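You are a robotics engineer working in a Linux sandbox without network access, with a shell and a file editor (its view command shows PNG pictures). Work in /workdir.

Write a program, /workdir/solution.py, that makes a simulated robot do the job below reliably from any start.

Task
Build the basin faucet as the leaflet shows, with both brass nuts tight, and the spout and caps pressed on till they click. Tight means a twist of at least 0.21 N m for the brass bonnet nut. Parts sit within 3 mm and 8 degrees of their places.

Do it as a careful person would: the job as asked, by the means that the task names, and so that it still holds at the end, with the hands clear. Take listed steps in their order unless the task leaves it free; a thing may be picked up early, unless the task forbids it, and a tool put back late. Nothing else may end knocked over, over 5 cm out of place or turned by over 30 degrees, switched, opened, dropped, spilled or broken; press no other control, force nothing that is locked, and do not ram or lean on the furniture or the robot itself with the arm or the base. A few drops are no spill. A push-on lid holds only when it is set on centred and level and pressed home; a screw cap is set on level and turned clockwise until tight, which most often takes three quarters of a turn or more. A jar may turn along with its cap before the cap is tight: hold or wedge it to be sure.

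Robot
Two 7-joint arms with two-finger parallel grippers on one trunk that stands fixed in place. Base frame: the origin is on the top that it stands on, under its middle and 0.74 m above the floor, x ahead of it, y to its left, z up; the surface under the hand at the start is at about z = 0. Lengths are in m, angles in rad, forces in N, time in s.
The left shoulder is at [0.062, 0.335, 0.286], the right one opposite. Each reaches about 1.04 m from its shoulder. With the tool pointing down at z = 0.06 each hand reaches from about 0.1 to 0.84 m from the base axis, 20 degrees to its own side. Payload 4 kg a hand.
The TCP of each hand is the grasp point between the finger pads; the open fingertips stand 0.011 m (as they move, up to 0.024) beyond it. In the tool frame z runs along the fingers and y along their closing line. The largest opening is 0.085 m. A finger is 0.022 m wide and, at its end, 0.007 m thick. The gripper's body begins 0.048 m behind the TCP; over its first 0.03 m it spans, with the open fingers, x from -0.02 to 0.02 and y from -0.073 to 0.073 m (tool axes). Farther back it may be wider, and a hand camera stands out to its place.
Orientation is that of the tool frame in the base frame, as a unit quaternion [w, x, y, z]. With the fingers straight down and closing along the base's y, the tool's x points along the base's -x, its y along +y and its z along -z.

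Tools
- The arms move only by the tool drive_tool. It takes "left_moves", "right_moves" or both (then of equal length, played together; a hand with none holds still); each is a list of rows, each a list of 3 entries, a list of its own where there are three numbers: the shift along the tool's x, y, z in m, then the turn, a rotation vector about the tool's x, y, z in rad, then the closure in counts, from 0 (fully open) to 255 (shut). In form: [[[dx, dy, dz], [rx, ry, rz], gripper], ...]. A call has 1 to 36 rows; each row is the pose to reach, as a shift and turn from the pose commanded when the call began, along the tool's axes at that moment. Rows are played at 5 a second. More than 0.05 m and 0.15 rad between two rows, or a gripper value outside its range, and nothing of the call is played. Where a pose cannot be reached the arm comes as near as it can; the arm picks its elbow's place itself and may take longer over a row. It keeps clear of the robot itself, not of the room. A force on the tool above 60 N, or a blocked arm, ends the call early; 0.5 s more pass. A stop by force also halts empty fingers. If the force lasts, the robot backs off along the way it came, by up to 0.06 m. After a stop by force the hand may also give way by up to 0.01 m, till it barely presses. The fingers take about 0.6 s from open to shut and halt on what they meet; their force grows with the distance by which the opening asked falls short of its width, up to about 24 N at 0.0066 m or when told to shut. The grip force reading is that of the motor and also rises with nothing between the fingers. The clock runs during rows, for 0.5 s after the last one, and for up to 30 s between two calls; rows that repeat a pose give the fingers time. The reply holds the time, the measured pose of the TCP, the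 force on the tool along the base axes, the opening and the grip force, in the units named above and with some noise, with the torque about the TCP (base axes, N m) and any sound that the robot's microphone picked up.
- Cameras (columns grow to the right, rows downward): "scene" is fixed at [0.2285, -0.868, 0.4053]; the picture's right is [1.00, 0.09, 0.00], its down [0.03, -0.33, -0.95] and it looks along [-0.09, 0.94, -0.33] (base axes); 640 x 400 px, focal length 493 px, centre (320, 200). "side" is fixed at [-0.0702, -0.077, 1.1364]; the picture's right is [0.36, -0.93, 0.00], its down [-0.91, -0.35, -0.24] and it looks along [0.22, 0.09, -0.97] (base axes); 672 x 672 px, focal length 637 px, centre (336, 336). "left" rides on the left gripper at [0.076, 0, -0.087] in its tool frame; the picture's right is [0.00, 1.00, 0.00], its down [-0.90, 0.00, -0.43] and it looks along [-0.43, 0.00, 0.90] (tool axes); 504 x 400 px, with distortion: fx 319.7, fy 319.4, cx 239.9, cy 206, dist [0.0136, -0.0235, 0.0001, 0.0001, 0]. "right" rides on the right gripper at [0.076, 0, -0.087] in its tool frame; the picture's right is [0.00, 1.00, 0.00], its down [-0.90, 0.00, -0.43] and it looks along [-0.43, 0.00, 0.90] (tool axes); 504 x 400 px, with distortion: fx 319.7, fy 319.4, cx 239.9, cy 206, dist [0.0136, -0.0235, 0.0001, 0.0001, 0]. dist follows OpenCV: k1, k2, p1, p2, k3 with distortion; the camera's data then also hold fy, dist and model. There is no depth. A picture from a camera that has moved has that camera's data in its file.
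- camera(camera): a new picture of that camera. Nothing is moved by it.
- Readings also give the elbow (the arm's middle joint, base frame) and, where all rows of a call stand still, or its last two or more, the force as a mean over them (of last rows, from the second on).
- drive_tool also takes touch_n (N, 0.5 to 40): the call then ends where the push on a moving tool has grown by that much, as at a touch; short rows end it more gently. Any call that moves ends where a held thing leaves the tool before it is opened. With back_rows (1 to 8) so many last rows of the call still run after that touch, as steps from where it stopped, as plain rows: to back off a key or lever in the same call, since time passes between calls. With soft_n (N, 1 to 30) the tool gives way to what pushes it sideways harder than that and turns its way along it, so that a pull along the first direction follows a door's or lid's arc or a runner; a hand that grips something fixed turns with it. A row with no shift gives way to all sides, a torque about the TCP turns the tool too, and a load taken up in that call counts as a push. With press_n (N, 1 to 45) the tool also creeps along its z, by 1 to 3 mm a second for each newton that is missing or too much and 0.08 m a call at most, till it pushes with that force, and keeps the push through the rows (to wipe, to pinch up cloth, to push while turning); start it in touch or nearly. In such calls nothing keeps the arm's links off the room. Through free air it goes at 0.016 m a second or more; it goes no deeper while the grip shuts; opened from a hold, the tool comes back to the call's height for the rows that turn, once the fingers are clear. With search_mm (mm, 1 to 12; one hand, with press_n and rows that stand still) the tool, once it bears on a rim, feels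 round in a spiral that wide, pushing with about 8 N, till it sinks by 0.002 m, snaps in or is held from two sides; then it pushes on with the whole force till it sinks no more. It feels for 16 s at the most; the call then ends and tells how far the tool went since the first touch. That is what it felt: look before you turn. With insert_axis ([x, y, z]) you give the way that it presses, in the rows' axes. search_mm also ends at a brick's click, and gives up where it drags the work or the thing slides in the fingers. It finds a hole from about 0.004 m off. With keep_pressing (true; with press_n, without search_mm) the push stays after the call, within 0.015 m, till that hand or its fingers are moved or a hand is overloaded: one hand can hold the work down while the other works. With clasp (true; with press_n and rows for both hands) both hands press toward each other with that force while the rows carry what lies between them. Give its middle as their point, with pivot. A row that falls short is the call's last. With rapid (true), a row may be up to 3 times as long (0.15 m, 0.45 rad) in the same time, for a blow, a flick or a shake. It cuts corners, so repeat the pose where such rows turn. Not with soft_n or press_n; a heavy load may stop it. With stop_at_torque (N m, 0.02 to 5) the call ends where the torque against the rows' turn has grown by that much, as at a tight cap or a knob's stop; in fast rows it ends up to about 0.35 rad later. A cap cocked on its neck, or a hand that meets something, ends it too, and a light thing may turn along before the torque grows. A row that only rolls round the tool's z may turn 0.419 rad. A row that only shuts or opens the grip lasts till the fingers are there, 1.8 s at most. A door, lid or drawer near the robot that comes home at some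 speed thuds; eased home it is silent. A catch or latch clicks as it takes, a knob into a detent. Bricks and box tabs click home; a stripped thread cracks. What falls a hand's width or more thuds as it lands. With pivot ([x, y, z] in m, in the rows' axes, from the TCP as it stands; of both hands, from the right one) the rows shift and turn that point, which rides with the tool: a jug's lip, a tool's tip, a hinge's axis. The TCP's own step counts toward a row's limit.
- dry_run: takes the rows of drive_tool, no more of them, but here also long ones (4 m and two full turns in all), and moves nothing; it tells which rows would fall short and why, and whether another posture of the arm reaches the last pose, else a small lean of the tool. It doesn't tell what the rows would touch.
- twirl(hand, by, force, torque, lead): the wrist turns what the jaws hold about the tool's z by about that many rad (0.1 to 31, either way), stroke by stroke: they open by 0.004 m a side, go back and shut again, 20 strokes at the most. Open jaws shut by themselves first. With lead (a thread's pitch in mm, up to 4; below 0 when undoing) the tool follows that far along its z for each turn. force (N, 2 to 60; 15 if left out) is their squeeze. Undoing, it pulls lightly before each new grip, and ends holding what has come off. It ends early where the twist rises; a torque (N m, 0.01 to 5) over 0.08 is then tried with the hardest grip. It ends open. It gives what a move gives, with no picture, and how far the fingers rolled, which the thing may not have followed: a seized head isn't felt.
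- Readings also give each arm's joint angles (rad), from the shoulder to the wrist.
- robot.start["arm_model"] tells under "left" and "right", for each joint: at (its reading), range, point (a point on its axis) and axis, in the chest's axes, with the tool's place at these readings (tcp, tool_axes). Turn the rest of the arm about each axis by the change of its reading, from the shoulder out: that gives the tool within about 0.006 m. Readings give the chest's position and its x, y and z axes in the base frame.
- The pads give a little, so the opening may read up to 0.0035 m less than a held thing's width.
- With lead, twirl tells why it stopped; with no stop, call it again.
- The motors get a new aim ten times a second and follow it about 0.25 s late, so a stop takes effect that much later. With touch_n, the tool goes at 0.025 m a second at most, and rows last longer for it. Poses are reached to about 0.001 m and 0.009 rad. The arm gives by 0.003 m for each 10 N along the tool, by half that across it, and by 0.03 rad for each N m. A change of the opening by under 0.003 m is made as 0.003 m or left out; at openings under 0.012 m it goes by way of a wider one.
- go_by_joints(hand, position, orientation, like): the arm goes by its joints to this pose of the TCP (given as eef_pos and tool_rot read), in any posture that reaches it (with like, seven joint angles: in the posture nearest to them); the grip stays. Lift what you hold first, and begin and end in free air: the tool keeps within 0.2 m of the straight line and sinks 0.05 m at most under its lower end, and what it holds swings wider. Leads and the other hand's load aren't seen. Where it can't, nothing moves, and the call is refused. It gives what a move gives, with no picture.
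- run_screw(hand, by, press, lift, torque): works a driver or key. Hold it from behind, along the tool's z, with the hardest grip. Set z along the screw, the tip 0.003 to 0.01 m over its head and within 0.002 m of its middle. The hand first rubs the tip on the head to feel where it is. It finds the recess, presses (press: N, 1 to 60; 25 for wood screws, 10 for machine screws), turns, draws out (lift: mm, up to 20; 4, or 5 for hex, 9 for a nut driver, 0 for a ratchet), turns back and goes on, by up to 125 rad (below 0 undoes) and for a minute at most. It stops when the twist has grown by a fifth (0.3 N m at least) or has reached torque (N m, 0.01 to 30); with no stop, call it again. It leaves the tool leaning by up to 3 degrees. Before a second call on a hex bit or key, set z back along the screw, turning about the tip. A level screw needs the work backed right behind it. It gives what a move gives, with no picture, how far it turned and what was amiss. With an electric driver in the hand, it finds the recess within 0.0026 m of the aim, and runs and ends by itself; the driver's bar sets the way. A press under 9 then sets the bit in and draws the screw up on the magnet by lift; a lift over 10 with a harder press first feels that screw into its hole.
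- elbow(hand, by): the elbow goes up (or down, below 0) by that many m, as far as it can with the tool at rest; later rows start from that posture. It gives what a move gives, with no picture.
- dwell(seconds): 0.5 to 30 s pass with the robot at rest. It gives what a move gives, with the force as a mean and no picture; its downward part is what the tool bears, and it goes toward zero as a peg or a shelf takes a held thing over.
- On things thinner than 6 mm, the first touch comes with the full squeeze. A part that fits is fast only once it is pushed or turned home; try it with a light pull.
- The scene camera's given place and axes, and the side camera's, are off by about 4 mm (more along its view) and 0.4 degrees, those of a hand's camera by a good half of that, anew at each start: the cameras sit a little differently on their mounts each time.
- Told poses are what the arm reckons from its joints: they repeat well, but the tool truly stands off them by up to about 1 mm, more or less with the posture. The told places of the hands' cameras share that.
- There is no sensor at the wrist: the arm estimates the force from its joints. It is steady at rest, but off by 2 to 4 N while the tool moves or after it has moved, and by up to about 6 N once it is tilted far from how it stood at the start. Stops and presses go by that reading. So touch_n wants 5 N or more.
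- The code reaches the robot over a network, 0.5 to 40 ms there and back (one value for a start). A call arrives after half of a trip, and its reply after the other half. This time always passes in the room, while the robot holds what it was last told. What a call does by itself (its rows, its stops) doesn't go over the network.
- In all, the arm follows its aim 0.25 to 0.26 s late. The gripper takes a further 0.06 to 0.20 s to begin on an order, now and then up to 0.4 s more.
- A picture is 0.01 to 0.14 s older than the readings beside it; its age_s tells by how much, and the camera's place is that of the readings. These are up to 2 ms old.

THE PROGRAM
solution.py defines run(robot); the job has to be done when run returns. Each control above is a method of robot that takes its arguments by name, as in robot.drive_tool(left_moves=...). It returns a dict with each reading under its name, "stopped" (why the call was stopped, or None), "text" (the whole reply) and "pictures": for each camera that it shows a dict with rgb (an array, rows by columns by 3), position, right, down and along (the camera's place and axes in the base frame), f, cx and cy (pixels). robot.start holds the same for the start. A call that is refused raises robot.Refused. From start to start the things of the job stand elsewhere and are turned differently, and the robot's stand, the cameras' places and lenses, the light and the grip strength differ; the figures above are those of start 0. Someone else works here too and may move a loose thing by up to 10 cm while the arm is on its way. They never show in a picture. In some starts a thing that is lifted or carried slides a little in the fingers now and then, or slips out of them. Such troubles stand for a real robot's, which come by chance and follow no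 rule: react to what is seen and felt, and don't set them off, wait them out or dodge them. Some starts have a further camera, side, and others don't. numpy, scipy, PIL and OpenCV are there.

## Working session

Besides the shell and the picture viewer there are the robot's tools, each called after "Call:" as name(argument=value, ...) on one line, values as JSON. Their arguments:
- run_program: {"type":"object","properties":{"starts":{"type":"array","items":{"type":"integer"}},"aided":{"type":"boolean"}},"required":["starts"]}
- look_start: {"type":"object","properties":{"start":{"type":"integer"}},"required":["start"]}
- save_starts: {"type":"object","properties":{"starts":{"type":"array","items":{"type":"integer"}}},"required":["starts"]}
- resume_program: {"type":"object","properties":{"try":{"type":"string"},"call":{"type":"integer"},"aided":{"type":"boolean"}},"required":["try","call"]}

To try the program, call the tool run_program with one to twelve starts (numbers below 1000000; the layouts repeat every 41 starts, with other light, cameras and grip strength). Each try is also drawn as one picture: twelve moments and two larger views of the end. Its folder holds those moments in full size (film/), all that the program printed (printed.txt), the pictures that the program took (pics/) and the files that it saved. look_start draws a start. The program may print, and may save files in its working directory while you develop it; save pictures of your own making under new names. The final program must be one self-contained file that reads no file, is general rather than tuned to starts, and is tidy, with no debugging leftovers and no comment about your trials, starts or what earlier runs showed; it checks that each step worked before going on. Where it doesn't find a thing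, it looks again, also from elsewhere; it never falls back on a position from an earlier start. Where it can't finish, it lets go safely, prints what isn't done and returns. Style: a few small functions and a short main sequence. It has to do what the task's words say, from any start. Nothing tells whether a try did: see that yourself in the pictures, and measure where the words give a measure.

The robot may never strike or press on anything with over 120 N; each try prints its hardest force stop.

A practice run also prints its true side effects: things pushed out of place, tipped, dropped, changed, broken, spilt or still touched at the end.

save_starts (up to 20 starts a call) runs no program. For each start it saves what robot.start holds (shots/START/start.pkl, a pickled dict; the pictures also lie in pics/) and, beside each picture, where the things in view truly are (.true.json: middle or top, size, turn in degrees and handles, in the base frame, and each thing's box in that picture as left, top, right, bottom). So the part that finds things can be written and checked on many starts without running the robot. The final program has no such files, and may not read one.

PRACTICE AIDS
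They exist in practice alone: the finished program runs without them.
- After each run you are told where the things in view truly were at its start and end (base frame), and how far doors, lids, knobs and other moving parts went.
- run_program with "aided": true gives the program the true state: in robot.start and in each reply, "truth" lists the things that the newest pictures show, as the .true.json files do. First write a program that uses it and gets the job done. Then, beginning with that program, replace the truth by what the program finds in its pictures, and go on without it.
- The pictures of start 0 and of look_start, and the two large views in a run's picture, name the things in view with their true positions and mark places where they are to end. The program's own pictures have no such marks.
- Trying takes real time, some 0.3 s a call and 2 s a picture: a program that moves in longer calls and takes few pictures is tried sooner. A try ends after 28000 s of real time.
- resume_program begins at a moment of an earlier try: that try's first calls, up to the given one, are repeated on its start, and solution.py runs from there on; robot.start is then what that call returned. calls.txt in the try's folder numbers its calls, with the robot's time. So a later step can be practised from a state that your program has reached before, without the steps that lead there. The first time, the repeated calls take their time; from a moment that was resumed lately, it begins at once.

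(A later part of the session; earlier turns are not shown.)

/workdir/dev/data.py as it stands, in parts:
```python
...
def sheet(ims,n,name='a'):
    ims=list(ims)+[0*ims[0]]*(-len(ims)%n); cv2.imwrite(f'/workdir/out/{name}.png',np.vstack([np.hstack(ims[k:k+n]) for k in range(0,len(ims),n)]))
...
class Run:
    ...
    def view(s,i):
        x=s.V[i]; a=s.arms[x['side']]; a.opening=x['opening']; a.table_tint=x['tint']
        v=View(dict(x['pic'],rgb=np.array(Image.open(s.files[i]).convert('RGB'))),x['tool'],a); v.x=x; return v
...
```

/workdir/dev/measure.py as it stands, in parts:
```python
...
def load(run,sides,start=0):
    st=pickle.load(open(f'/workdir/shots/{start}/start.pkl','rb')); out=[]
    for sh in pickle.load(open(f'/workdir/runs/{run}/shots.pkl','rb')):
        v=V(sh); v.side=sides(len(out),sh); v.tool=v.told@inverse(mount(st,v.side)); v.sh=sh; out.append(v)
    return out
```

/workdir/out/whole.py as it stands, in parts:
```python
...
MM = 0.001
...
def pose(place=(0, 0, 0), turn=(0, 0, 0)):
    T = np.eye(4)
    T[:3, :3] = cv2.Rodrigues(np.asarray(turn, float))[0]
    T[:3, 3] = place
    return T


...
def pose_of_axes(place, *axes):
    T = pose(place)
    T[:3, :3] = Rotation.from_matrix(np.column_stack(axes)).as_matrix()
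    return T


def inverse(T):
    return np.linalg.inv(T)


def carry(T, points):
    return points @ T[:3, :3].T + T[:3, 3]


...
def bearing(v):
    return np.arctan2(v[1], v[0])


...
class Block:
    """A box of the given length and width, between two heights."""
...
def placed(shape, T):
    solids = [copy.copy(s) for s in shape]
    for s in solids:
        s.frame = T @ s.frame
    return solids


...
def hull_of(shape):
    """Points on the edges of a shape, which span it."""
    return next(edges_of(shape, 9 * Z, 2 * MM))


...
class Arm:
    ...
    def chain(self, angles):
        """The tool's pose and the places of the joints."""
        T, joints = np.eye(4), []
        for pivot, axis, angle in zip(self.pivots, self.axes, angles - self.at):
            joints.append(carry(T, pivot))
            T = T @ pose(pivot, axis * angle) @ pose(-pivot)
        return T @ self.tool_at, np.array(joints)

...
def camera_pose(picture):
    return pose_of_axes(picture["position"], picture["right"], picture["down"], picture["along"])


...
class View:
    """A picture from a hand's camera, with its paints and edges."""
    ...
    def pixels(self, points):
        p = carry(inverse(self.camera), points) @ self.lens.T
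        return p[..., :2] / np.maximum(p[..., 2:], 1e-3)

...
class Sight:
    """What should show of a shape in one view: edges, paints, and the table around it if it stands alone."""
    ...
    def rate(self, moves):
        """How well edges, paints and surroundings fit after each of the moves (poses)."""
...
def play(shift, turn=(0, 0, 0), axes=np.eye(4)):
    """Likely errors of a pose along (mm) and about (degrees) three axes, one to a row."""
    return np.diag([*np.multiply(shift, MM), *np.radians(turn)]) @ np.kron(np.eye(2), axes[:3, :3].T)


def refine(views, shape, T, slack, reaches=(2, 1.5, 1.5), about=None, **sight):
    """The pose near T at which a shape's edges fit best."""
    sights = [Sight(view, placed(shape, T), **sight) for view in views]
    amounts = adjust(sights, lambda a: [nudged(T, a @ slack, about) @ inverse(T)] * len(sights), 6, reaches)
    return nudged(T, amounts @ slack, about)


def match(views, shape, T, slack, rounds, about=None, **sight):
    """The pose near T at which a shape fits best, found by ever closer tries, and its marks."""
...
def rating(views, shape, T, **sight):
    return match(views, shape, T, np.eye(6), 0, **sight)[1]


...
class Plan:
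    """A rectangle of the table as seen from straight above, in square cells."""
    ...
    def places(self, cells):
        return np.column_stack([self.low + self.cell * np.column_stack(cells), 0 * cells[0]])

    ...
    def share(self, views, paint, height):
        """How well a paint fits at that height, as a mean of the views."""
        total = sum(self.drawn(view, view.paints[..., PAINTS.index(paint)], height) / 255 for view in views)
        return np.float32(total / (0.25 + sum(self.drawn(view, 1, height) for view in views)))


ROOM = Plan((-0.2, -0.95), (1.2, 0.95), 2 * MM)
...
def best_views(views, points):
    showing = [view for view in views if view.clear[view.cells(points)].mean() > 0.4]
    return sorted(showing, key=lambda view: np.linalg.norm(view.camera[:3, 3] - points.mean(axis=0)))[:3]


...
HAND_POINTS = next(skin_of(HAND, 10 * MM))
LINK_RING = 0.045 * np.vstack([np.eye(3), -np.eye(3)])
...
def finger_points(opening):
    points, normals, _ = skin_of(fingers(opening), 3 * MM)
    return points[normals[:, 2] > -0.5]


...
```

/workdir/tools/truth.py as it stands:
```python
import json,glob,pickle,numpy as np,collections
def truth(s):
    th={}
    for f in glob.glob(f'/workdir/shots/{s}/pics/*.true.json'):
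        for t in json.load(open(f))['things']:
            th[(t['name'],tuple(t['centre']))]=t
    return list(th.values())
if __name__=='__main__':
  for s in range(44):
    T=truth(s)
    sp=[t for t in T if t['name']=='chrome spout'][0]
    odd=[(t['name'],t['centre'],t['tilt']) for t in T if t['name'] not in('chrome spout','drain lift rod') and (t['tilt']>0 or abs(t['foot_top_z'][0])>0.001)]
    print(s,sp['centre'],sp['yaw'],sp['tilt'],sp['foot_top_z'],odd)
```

View /workdir/out/a.png

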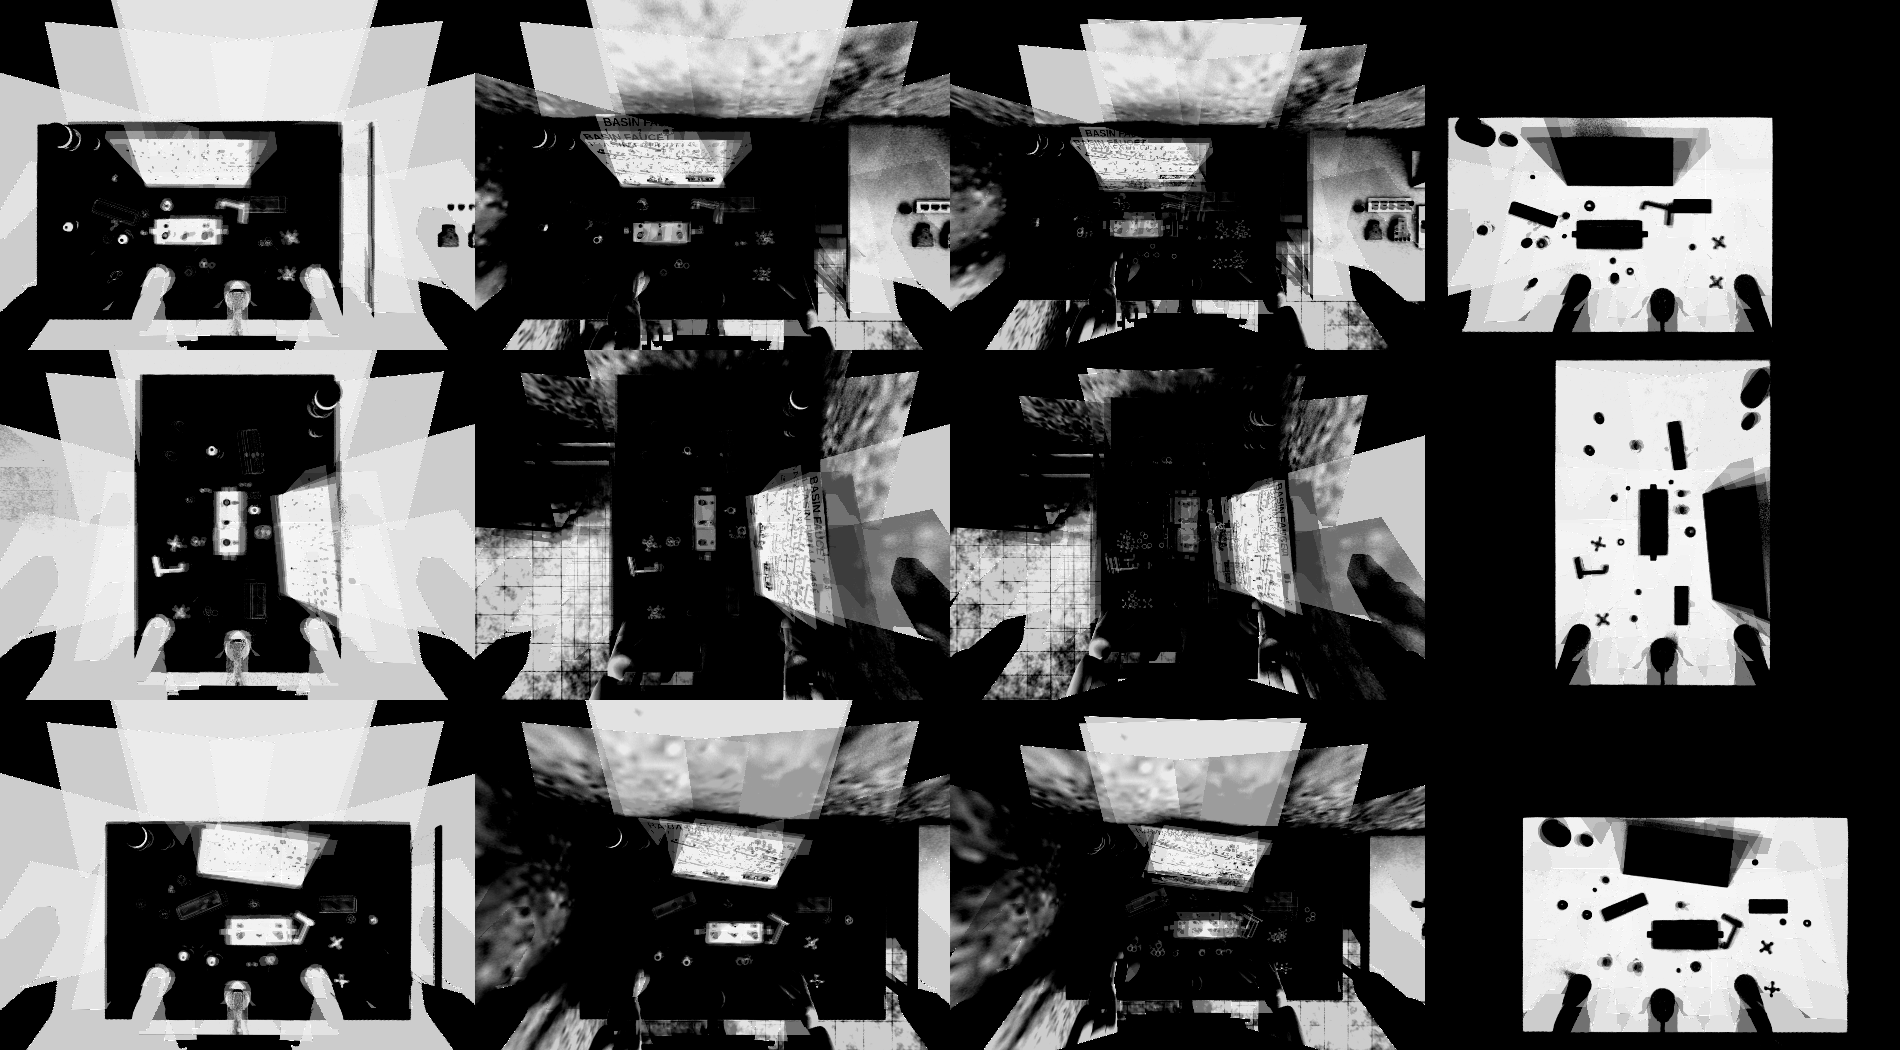

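```bash
cd /workdir/dev; cat > l1.py <<'E'
from data import *
def panel(L=302,W=420,lean=60,t=3,z=2): return placed([Block("chrome",L,W,-t,0,(L/2,0))],pose(z*MM*Z,-np.radians(lean)*Y))
PANEL=panel()
def find_leaflet(views,body,refined=True):
    table,window,found=ROOM.share(views,"table",0),Plan((-0.26,-0.26),np.array([0.26,0.26]),ROOM.cell),[]
    for yaw in bearing(-body[:3,0])+np.radians(range(-30,31,2)):
        x,y,_=carry(pose(turn=-yaw*Z),window.places(np.indices(window.size).reshape(2,-1))).T/MM
        under=(x>0)&(x<120)&(abs(y)<210)
        around=[(x>-15)&(x<0)&(abs(y)<210),(abs(x)<30)&(abs(abs(y)-220)<10)]
        stencil=sum(a/a.sum() for a in around)-2*under/under.sum()
        fit=cv2.filter2D(table,-1,stencil.reshape(window.size))
        found.append((fit.max(),pose(ROOM.places(np.nonzero(fit==fit.max()))[0],yaw*Z)))
    return max(found,key=lambda f:f[0])
if __name__=='__main__':
  ims=[]
  for name in sys.argv[1:]:
    R=Run(name); vs=[R.view(i) for i in range(14)]; t=time.time()
    f,T=find_leaflet(vs,R.body); t=time.time()-t
    T1=refine(vs,PANEL,T,play((5,5,0),(0,0,1.5)),(5,4,3,2,1.5))
    # free fit
    from scipy.optimize import minimize
    sh=PANEL; T2=refine(vs,sh,T1,play((5,5,3),(0,3,1.5),T1),(5,4,3,2,2,1.5,1.5))
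    best=max((rating(vs,panel(L,W),refine(vs,panel(L,W),T2,play((3,3,3),(0,2,1),T1)))[0],L,W) for L in (294,298,302,306) for W in (416,420,424))
    T3=refine(vs,panel(*best[1:]),T2,play((3,3,3),(0,2,1),T1))
    print(name,'%.2f %.1fs'%(f,t),T[:3,3],np.degrees(bearing(T[:3,0])).round(1),'->',T1[:3,3],np.degrees(bearing(T1[:3,0])).round(1),rating(vs,PANEL,T1),'free',T3[:3,3],'lean %.1f'%(60+np.degrees(np.arcsin(T3[2,0]))),best,flush=True)
    for v in best_views(vs,hull_of(placed(PANEL,T1)))[:2]:
        im=v.rgb[:,:,::-1].copy()
        for u in v.pixels(hull_of(placed(PANEL,T1))).astype(int): cv2.circle(im,tuple(u.tolist()),1,(255,0,255),-1)
        ims.append(im)
  sheet(ims,4)
E
python l1.py 026_start140 029_start136 029_start203 026_start143 028_start189 029_start127
```

```text
026_start140 1.70 1.7s [0.454 0.168 0.   ] 0.0 -> [0.455 0.168 0.   ] -0.1 [0.691 0.983 0.867] free [0.457 0.168 0.002] lean 60.3 (np.float64(0.7595928020476926), 302, 420)
029_start136 1.68 1.6s [ 0.418 -0.174  0.   ] -86.0 -> [ 0.414 -0.177  0.   ] -85.2 [0.504 0.986 0.802] free [ 0.413 -0.18   0.003] lean 60.3 (np.float64(0.77260918513651), 302, 420)
029_start203 1.74 2.1s [ 0.474 -0.05   0.   ] -8.0 -> [ 0.477 -0.051  0.   ] -7.5 [0.707 0.982 0.872] free [ 0.477 -0.051  0.003] lean 60.2 (np.float64(0.7420388668687484), 302, 420)
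026_start143 1.66 2.2s [0.516 0.336 0.   ] -2.1 -> [0.517 0.337 0.   ] -2.3 [0.236 0.977 0.76 ] free [0.519 0.337 0.002] lean 60.2 (np.float64(0.3035279340824761), 306, 420)
028_start189 1.76 1.7s [ 0.522 -0.06   0.   ] -6.1 -> [ 0.525 -0.058  0.   ] -6.8 [0.723 0.98  0.81 ] free [ 0.525 -0.058  0.002] lean 60.3 (np.float64(0.7648334878858581), 302, 420)
029_start127 1.73 2.1s [0.522 0.084 0.   ] 4.0 -> [0.524 0.083 0.   ] 4.0 [0.727 0.984 0.774] free [0.524 0.083 0.003] lean 60.3 (np.float64(0.7653832219289017), 302, 420)
```

View /workdir/out/a.png

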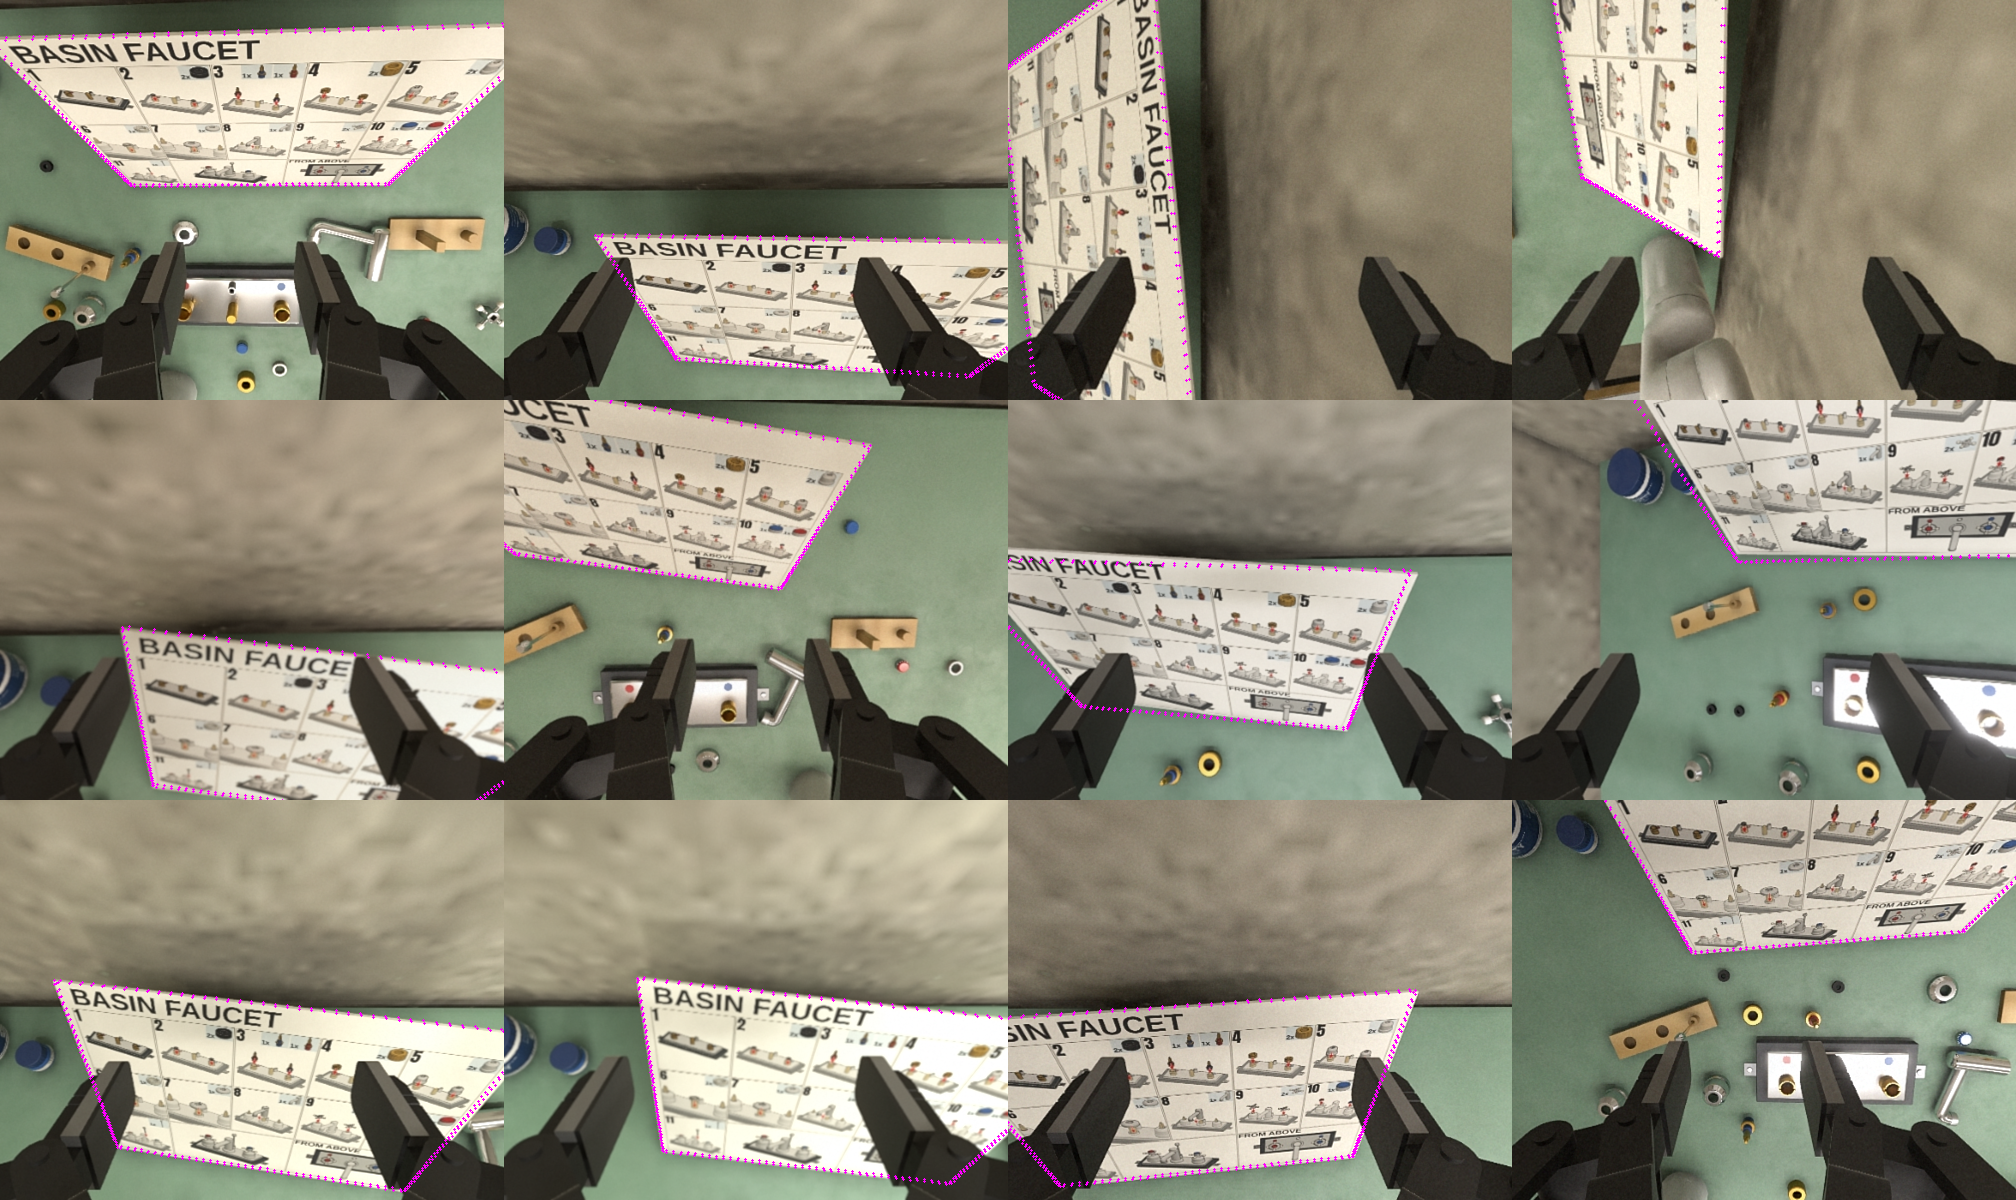

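```bash
cd /workdir/dev; cat > l2.py <<'E'
from l1 import *
PANEL=panel(302,420,60.3,4,4.5)
def fit(vs,body):
    f,T=find_leaflet(vs,body); T,m=match(vs,PANEL,T,play((8,8,0),(0,0,1.5)),4); T=refine(vs,PANEL,T,play((2,2,0),(0,0,.5))); return T,rating(vs,PANEL,T)
def dist(T,P):
    s=placed(PANEL,T)[0]; q=abs(carry(inverse(s.frame),P))-s.half
    d=np.linalg.norm(np.maximum(q,0),axis=1)+np.minimum(q.max(1),0); return d
if __name__=='__main__':
  for name in sys.argv[1:]:
    R=Run(name); vs=[R.view(i) for i in range(14)]; T,m=fit(vs,R.body)
    last={}; ev=[]; n=0
    for name_,k,r in R.D['calls']:
        if isinstance(r,str): continue
        n+=1
        if name_=='camera': continue
        for side,a in R.arms.items():
            q=np.array(r[side+'_joint angles']); o=r[side+'_opening']
            if side in last and abs(q-last[side]).max()>.002:
                best=(9,)
                for f in np.linspace(0,1,int(abs(q-last[side]).max()/.05)+2)[1:]:
                    tool,j=a.chain(last[side]+f*(q-last[side])); links=(np.linspace(j[3],j[5],9)[:,None]+LINK_RING).reshape(-1,3)
                    P=np.vstack([HAND_POINTS[::2],finger_points(round(o,2))[::9]]); d=dist(T,np.vstack([carry(tool,P),links])); i=d.argmin()
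                    if d[i]<best[0]: best=(d[i],n,round(r['clock']),name_[:5],side[0],round(f,1),(P[i]*1e3).round().tolist() if i<len(P) else 'link',(carry(inverse(T),np.vstack([carry(tool,P),links])[i])*1e3).round().tolist())
                ev.append(best)
            last[side]=q
    ev.sort(key=lambda e:e[0]); print(name,T[:2,3],'%.1f'%np.degrees(bearing(T[:3,0])),m,'min %.0f'%(ev[0][0]*1e3),flush=True)
    for e in sorted(e[1:]+('%.0f'%(e[0]*1e3),) for e in ev[:5] if e[0]<.012): print('   ',*e)
E
(python l2.py 026_start140 026_start143 028_start189 023_start124 > ../out/l2a.txt &  python l2.py 029_start136 029_start203 029_start127 029_start204 > ../out/l2b.txt; wait); cat ../out/l2?.txt
```

```text
026_start140 [0.456 0.168] -0.2 [0.743 0.982 0.883] min 0
    111 230 go_by l 0.2 [6.0, 20.0, 24.0] [152.0, 112.0, 266.0] 1
    122 256 drive l 1.0 [-12.0, 65.0, -61.0] [99.0, -216.0, 178.0] 6
    127 261 drive l 0.3 [-12.0, 67.0, -64.0] [97.0, -216.0, 162.0] 6
    246 444 go_by r 0.2 [96.0, -15.0, -82.0] [119.0, -201.0, 217.0] 2
    285 499 go_by l 0.2 [91.0, 20.0, -82.0] [119.0, 207.0, 214.0] 0
026_start143 [0.524 0.338] -4.5 [0.746 0.984 0.839] min 2
    147 300 drive l 1.0 [-14.0, -62.0, -36.0] [14.0, -206.0, 44.0] 7
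    148 302 drive l 1.0 [-14.0, -62.0, -36.0] [14.0, -206.0, 33.0] 2
    151 305 drive l 0.5 [-14.0, -64.0, -37.0] [15.0, -192.0, 42.0] 6
    867 1616 drive r 0.3 [6.0, 63.0, -36.0] [77.0, -215.0, 149.0] 7
    870 1621 drive r 0.7 [6.0, 63.0, -36.0] [78.0, -216.0, 149.0] 7
028_start189 [ 0.525 -0.058] -7.0 [0.748 0.981 0.808] min -1
    706 1325 go_by r 0.3 [-3.0, -63.0, -36.0] [148.0, -192.0, 263.0] -1
023_start124 [ 0.519 -0.018] -7.5 [0.723 0.982 0.82 ] min -2
    237 400 go_by l 0.1 [-3.0, 60.0, -35.0] [97.0, 204.0, 198.0] 12
    669 1250 go_by r 0.8 [-14.0, -64.0, -37.0] [125.0, -188.0, 221.0] -1
    687 1278 go_by r 0.2 [-14.0, -62.0, -36.0] [139.0, -191.0, 245.0] -2
029_start136 [ 0.414 -0.18 ] -84.8 [0.757 0.984 0.845] min 13
029_start203 [ 0.477 -0.051] -7.4 [0.727 0.982 0.875] min 2
    767 1411 go_by r 0.8 [81.0, 15.0, -67.0] [150.0, -199.0, 274.0] 7
    785 1435 go_by r 0.1 [75.0, -50.0, -120.0] [154.0, -209.0, 267.0] 2
029_start127 [0.524 0.083] 4.0 [0.749 0.983 0.776] min 13
029_start204 [ 0.463 -0.081] -8.2 [0.73  0.981 0.885] min 2
    632 1201 go_by r 0.7 [96.0, 15.0, -82.0] [114.0, -142.0, 209.0] 2
    699 1319 go_by r 0.5 [12.0, 69.0, -51.0] [112.0, -201.0, 207.0] 3
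```

```bash
cd /workdir/dev; cat > clean.py <<'E'
"""views of a run made with the clean build"""
from data import *
import json
class A: pass
def clean_views(name,lo,hi,opening=None):
    d='/workdir/runs/'+name; fs=sorted(glob.glob(d+'/pics/*.png'),key=lambda f:int(os.path.basename(f).split('_')[0])); arms={}; out=[]
    for s in ('left','right'):
        a=arms[s]=A(); a.side=s; a.mount=pose_of_axes((.0757,0,-.0871),(0,1,0),(-.9,0,-.43),(-.43,0,.9)); a.table_tint=np.array([-0.14,-0.19,4.9],np.float32)
    for f in fs:
        n=int(os.path.basename(f).split('_')[0])
        if lo<=n<=hi and n:
            j=json.load(open(f[:-3]+'json')); a=arms[f.split('_')[-1][:-4]]; a.opening=opening or [.085,.085,.085,.085,.045,.085,.02][len(out)%7]
            v=View(dict(j,rgb=np.array(Image.open(f).convert('RGB'))),camera_pose(j)@inverse(a.mount),a); v.n=n; out.append(v)
    return out
E
cat > l3.py <<'E'
from l2 import *
from clean import *
body=pose((.305,.01,0),np.pi*Z)
print([int(os.path.basename(f).split('_')[0]) for f in sorted(glob.glob('../runs/030_start1026/pics/*.png')) if 570<int(os.path.basename(f).split('_')[0])<650])
for lo,hi in ((1,73),(578,643)):
    vs=clean_views('030_start1026',lo,hi); T,m=fit(vs,body); print(len(vs),T[:3,3],np.degrees(bearing(T[:3,0])),m)
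R=Run('026_start143'); vs=[R.view(i) for i in range(14)]; T,m=fit(vs,R.body); print(T[:3,3],np.degrees(bearing(T[:3,0])))
for i,x in enumerate(R.V):
    if 370<x['call']<560:
        v=R.view(i); S=Sight(v,placed(PANEL,T))
        if len(S.rim)>40:
            T2,m=match([v],PANEL,T,play((15,15,0),(0,0,3)),6); T2=refine([v],PANEL,T2,play((2,2,0),(0,0,.5)))
            print(x['call'],x['side'],len(S.rim),S.rate(np.eye(4)[None])[0],(T2-T)[:2,3]*1e3,'%.1f'%np.degrees(bearing(T2[:3,0])),Sight(v,placed(PANEL,T2)).rate(np.eye(4)[None])[0])
E
python l3.py; sed -n 418,505p ../runs/026_start143/log.txt | grep " \. " | cut -c1-150 | head -70
```

```text
[583, 586, 589, 592, 597, 602, 607, 616, 619, 622, 625, 630, 635, 640, 649]
 410  808.1   . go_by l    -> [581.3 308.2 445.7] F [ 2.   2.2 -0.8] o 48.4 miss 0.4 dq 0.01
 411  812.0   . go_by l    -> [497.1 262.7 924. ] F [4.2 0.9 0.9] o 48.4 miss 0.3 dq 0.03
 412  814.4   . go_by r    -> [661.6 -52.1 489.6] F [ 2.6 -0.8  1.5] o 19.2 miss 0.2 dq 0.01
 413  816.6   . go_by r    -> [504.3  56.1 103.3] F [ 1.3 -0.4  0.8] o 19.2 miss 1.1 dq 0.01
 414  817.7   . drive r 1 [0. 0. 0.]  -> [504.8  54.9 103. ] F [ 1.5 -1.1  2.5] o 43.3 
 415  818.6   . drive r 2 [0. 0. 0.]  -> [504.8  54.9 103. ] F [ 1.5 -1.1  2.5] o 43.3 
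 416  822.1   . drive r 14 [0. 0. 0.]  -> [504.7  55.8 104. ] F [1.  0.5 1.5] o 43.3 
 419  826.5   . drive r 14 [-0. -0.  0.]  -> [504.6  54.8 103.3] F [ 1.1 -0.1  1.3] o 43.3 
 422  831.2    . drive r 2 [-0.17 -0.2  53.95]  -> [479.4  69.5  57.6] F [ 2.4 -0.8  3.3] o 43.3 
 423  833.3    . drive r 8 [ 0.  0. 35.] {'touch_n': 8} -> [464.   79.5  27.9] F [ 0.8 -0.4  2.8] o 43.3 
 424  834.9    . drive r 1 [-0.  0.  0.]  -> [464.2  79.5  28. ] F [ 0.7 -0.2  2.8] o 32.1 
 425  835.8    . drive r 2 [-0.  0.  0.]  -> [464.2  79.4  28. ] F [ 0.7 -0.3  2.8] o 32.1 
 428  838.5   . drive r 5 [-21.2    0.   -33.92]  -> [464.3  78.8  68.3] F [1.4 0.3 0.1] o 32.1 
 429  848.8   . go_by r    -> [448.3 104.8  79.4] F [ 2.6 -0.2  2. ] o 32.1 miss 0.6 dq 0.06
 430  849.8   . drive r 2 [-22.28   0.11  20.08]  -> [448.2 105.   49.2] F [ 2.  -0.1  1.8] o 32.1 
 433  852.3   . drive r 4 [-11.14   0.06  10.04] {'touch_n': 8} -> [448.7 105.2  33.9] F [ 3.5 -0.6  2.2] o 32.1 
 434  854.1   . drive r 6 [-7.8   0.04  7.03] {'touch_n': 5} -> [449.  105.2  24.9] F [ 0.3 -1.1  4.7] o 32.1 
 435  855.0    . drive r 1 [-0.  0.  0.]  -> [448.  105.1  23.8] F [-0.1 -0.9  2.2] o 41.6 
 436  855.9    . drive r 2 [-0.  0.  0.]  -> [448.2 105.1  24. ] F [-0.1 -0.9  2.2] o 41.6 
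 437  857.2    . drive r 4 [  0.   0. -30.]  -> [460.3  85.4  44.8] F [1.  0.8 2.2] o 41.6 
 438  858.4    . drive r 3 [ -0.   0. -60.]  -> [481.6  47.6  84.7] F [ 1.  -0.2  0.6] o 41.6 
 439  860.6   . drive r 2 [ 44.57  -0.23 -40.17]  -> [482.1  48.3 144.4] F [ 1.2 -0.9  1.3] o 41.6 
 440  873.9   . go_by r    -> [404.9 180.7 125.2] F [ 3.8 -1.2  4.6] o 41.6 miss 0.5 dq 0.04
 441  874.9   . drive r 2 [-19.28   0.    22.98]  -> [405.1 181.2  95.9] F [3.3 0.3 4.5] o 41.6 
 442  875.6   . drive r 1 [0. 0. 0.]  -> [404.8 181.3  95.5] F [3.1 0.1 4.4] o 44.4 
 443  876.5   . drive r 2 [0. 0. 0.]  -> [404.8 181.4  95.7] F [3.1 0.1 4.4] o 44.4 
 444  879.9   . drive r 14 [0. 0. 0.]  -> [404.6 180.7  95.8] F [3.3 1.1 2.6] o 44.4 
 447  884.4   . drive r 14 [0. 0. 0.]  -> [405.  181.1  96.2] F [ 3.3 -0.1  2.2] o 44.4 
 450  888.8    . drive r 2 [ 3.7  -0.18 56.57]  -> [424.8 147.2  54.8] F [2.6 0.2 3.1] o 44.4 
 451  891.0    . drive r 8 [ 0. -0. 35.] {'touch_n': 8} -> [436.1 126.9  28.1] F [ 4.5 -0.5  1.8] o 44.4 
 452  892.5    . drive r 1 [ 0. -0.  0.]  -> [435.6 127.   28.3] F [ 5.3 -1.2  3.9] o 32.1 
 453  893.4    . drive r 2 [ 0. -0.  0.]  -> [435.6 127.1  28.3] F [ 5.3 -1.   3.9] o 32.1 
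 456  896.2   . drive r 5 [ 25.71  -0.   -30.64]  -> [435.5 127.8  67.5] F [ 3.2 -0.9  0.9] o 32.1 
 457  905.3   . go_by r    -> [324.4 -92.7 110.4] F [2.2 0.7 2.9] o 32.1 miss 0.5 dq 0.02
 458  906.2   . drive r 2 [38.87 -0.38 45.71]  -> [324.2 -92.3  50.4] F [2.7 0.9 2.3] o 32.1 
 461  908.6   . drive r 3 [ 9.72 -0.1  11.43] {'touch_n': 8} -> [324.2 -92.   35. ] F [ 1.4 -1.3  3.4] o 32.1 
 462  910.3   . drive r 6 [ 6.8  -0.07  8.  ] {'touch_n': 5} -> [324.4 -91.9  26. ] F [ 1.8 -1.4  6.9] o 32.1 
 463  911.2    . drive r 1 [-0. -0.  0.]  -> [324.2 -92.1  24.8] F [ 1.4 -1.6  4.5] o 41.6 
 464  912.1    . drive r 2 [-0. -0.  0.]  -> [324.2 -92.   25. ] F [ 1.3 -1.5  4.5] o 41.6 
 465  913.5    . drive r 4 [ -0.  -0. -30.]  -> [334.  -75.1  48.2] F [0.2 0.2 1.4] o 41.6 
 466  914.6    . drive r 3 [ -0.  -0. -60.]  -> [352.  -41.5  93.3] F [ 1.7 -1.7  3.1] o 41.6 Traceback (most recent call last):
  File "/workdir/dev/l3.py", line 6, in <module>
    vs=clean_views('030_start1026',lo,hi); T,m=fit(vs,body); print(len(vs),T[:3,3],np.degrees(bearing(T[:3,0])),m)
                                               ~~~^^^^^^^^^
TypeError: fit() missing 1 required positional argument: 'spot'
```

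```bash
cd /workdir/dev; sed -i 's/^from l2 import \*/from clean import */; 2s/.*/from l2 import */' l3.py; sed -i 's/(578,643)/(578,643)/' l3.py; python l3.py
```

```text
[583, 586, 589, 592, 597, 602, 607, 616, 619, 622, 625, 630, 635, 640, 649]
14 [ 0.52  -0.015  0.   ] -7.948135244871958 [0.513 0.859 0.745]
14 [ 0.497 -0.095  0.   ] -0.7109687129429808 [0.141 0.844 0.692]
[0.524 0.338 0.   ] -4.501950410329452
418 right 49 [0.684 0.891 0.935] [0.265 2.114] -4.4 [0.718 0.891 0.931]
```

```bash
cd /workdir/dev; cat > l3.py <<'E'
from clean import *
from l2 import *
body=pose((.305,.01,0),np.pi*Z)
vs=clean_views('030_start1026',578,643); f,T=find_leaflet(vs,body); print(f,T[:3,3],np.degrees(bearing(T[:3,0])))
for k in range(3):
    T,m=match(vs,PANEL,T,play((10,10,0),(0,0,3)),6); T=refine(vs,PANEL,T,play((2,2,0),(0,0,.5))); print(T[:3,3],np.degrees(bearing(T[:3,0])),rating(vs,PANEL,T))
ims=[]
for v in [vs[k] for k in (1,2,3,4,8,9,10,11)]:
    im=v.rgb[:,:,::-1].copy()
    for u in v.pixels(hull_of(placed(PANEL,T))).astype(int): cv2.circle(im,tuple(u.tolist()),1,(255,0,255),-1)
    ims.append(im)
sheet(ims,4)
E
python l3.py
```

```text
1.6340761 [ 0.494 -0.114  0.   ] 0.0
[ 0.506 -0.109  0.   ] -4.879377694612446 [0.256 0.84  0.764]
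[ 0.508 -0.093  0.   ] -4.754967968994229 [0.338 0.835 0.795]
[ 0.508 -0.085  0.   ] -4.861804518648003 [0.525 0.833 0.811]
```

View /workdir/out/a.png

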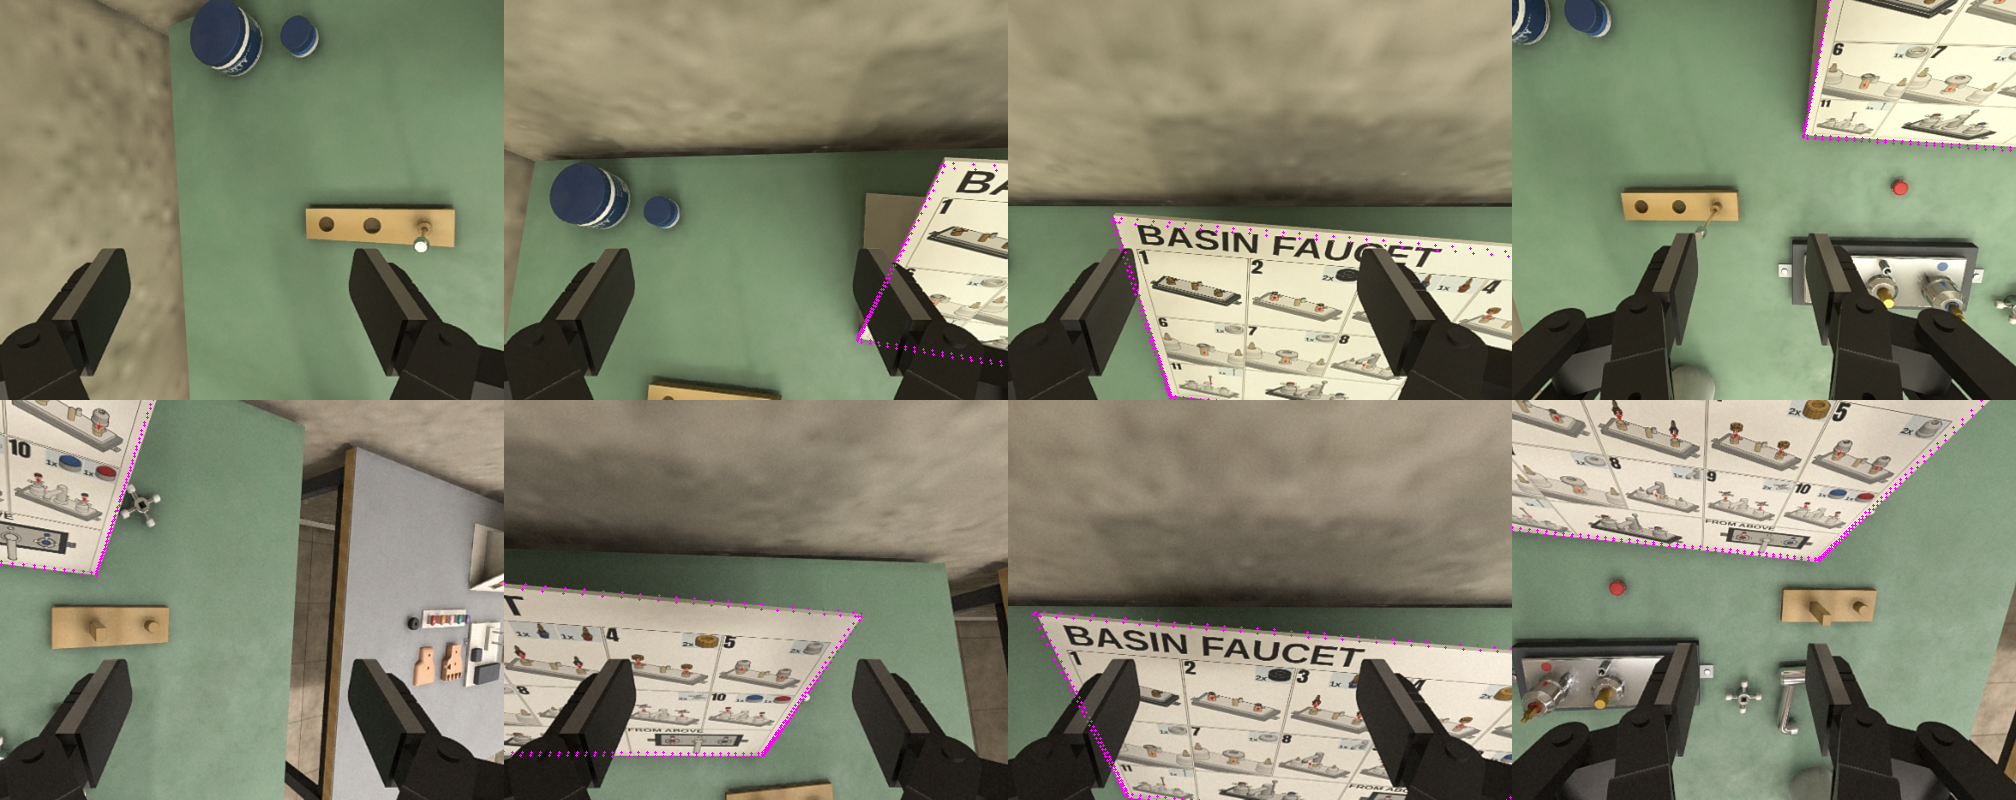

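```bash
cd /workdir/dev; cat > l4.py <<'E'
from l2 import *
name=sys.argv[1]; lo,hi=map(float,sys.argv[2:4])
R=Run(name); vs=[R.view(i) for i in range(14)]; T,m=fit(vs,R.body); last={}; n=0
for name_,k,r in R.D['calls']:
    if isinstance(r,str): continue
    n+=1
    if name_=='camera': continue
    for side,a in R.arms.items():
        q=np.array(r[side+'_joint angles']); o=r[side+'_opening']
        if side in last and abs(q-last[side]).max()>.002 and lo<r['clock']<hi:
            best=(9,)
            for f in np.linspace(0,1,int(abs(q-last[side]).max()/.02)+2)[1:]:
                tool,j=a.chain(last[side]+f*(q-last[side])); links=(np.vstack([np.linspace(j[k],j[k+1],12) for k in range(1,6)])[:,None]+LINK_RING).reshape(-1,3)
                P=np.vstack([HAND_POINTS,finger_points(round(o,2))[::3]]); W=np.vstack([carry(tool,P),links]); d=dist(T,W); i=d.argmin()
                if d[i]<best[0]: best=(d[i].round(3),n,round(r['clock']),name_[:5],side[0],round(f,1),(P[i]*1e3).round().tolist() if i<len(P) else 'link',(carry(inverse(T),W[i])*1e3).round().tolist())
            if best[0]<.045: print(*best)
        last[side]=q
E
python l4.py 026_start143 560 1090; cd ..; python - <<'E'
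import cv2,numpy as np,glob
fs=sorted(glob.glob('runs/026_start143/film/*.png')); ims=[cv2.imread(f)[30:300,250:600] for f in fs[6:9]]
cv2.imwrite('out/a.png',cv2.resize(np.hstack(ims),None,fx=1.7,fy=1.7))
E
```

```text
0.029 385 643 drive l 1.0 [96.0, 15.0, -72.0] [21.0, 26.0, 99.0]
0.029 386 644 drive l 1.0 [96.0, 15.0, -72.0] [20.0, 26.0, 98.0]
0.032 390 648 drive l 0.2 [96.0, 15.0, -72.0] [21.0, 26.0, 105.0]
0.033 413 817 go_by r 1.0 [9.0, -62.0, -35.0] [52.0, -238.0, 128.0]
0.03 414 818 drive r 1.0 [12.0, -65.0, -37.0] [58.0, -238.0, 129.0]
0.03 416 822 drive r 0.0 [12.0, -65.0, -37.0] [59.0, -238.0, 128.0]
0.033 417 823 dwell r 1.0 [-70.0, -5.0, -76.0] [74.0, -239.0, 165.0]
0.03 419 826 drive r 1.0 [12.0, -65.0, -37.0] [57.0, -238.0, 129.0]
0.03 420 828 dwell r 1.0 [12.0, -65.0, -37.0] [58.0, -238.0, 129.0]
0.019 422 831 drive r 1.0 [12.0, -65.0, -37.0] [31.0, -225.0, 83.0]
0.013 423 833 drive r 1.0 [12.0, -65.0, -37.0] [15.0, -217.0, 53.0]
0.019 428 838 drive r 0.2 [14.0, -62.0, -36.0] [14.0, -220.0, 62.0]
0.007 429 849 go_by r 0.3 [96.0, -15.0, -72.0] [56.0, -216.0, 110.0]
0.027 430 850 drive r 1.0 [-12.0, 63.0, -36.0] [14.0, -230.0, 64.0]
0.027 431 851 dwell r 1.0 [-12.0, 63.0, -36.0] [14.0, -231.0, 65.0]
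0.022 433 852 drive r 1.0 [-3.0, 63.0, -36.0] [11.0, -225.0, 56.0]
0.019 434 854 drive r 1.0 [-3.0, 63.0, -36.0] [12.0, -226.0, 47.0]
0.018 435 855 drive r 1.0 [0.0, 65.0, -37.0] [11.0, -224.0, 49.0]
0.023 437 857 drive r 0.3 [0.0, 65.0, -37.0] [16.0, -230.0, 56.0]
0.037 438 858 drive r 0.1 [9.0, 65.0, -37.0] [26.0, -243.0, 82.0]
0.028 440 874 go_by r 0.6 [96.0, 15.0, -72.0] [26.0, -192.0, 106.0]
0.042 451 891 drive r 1.0 [9.0, -25.0, 22.0] [-38.0, -221.0, 17.0]
```

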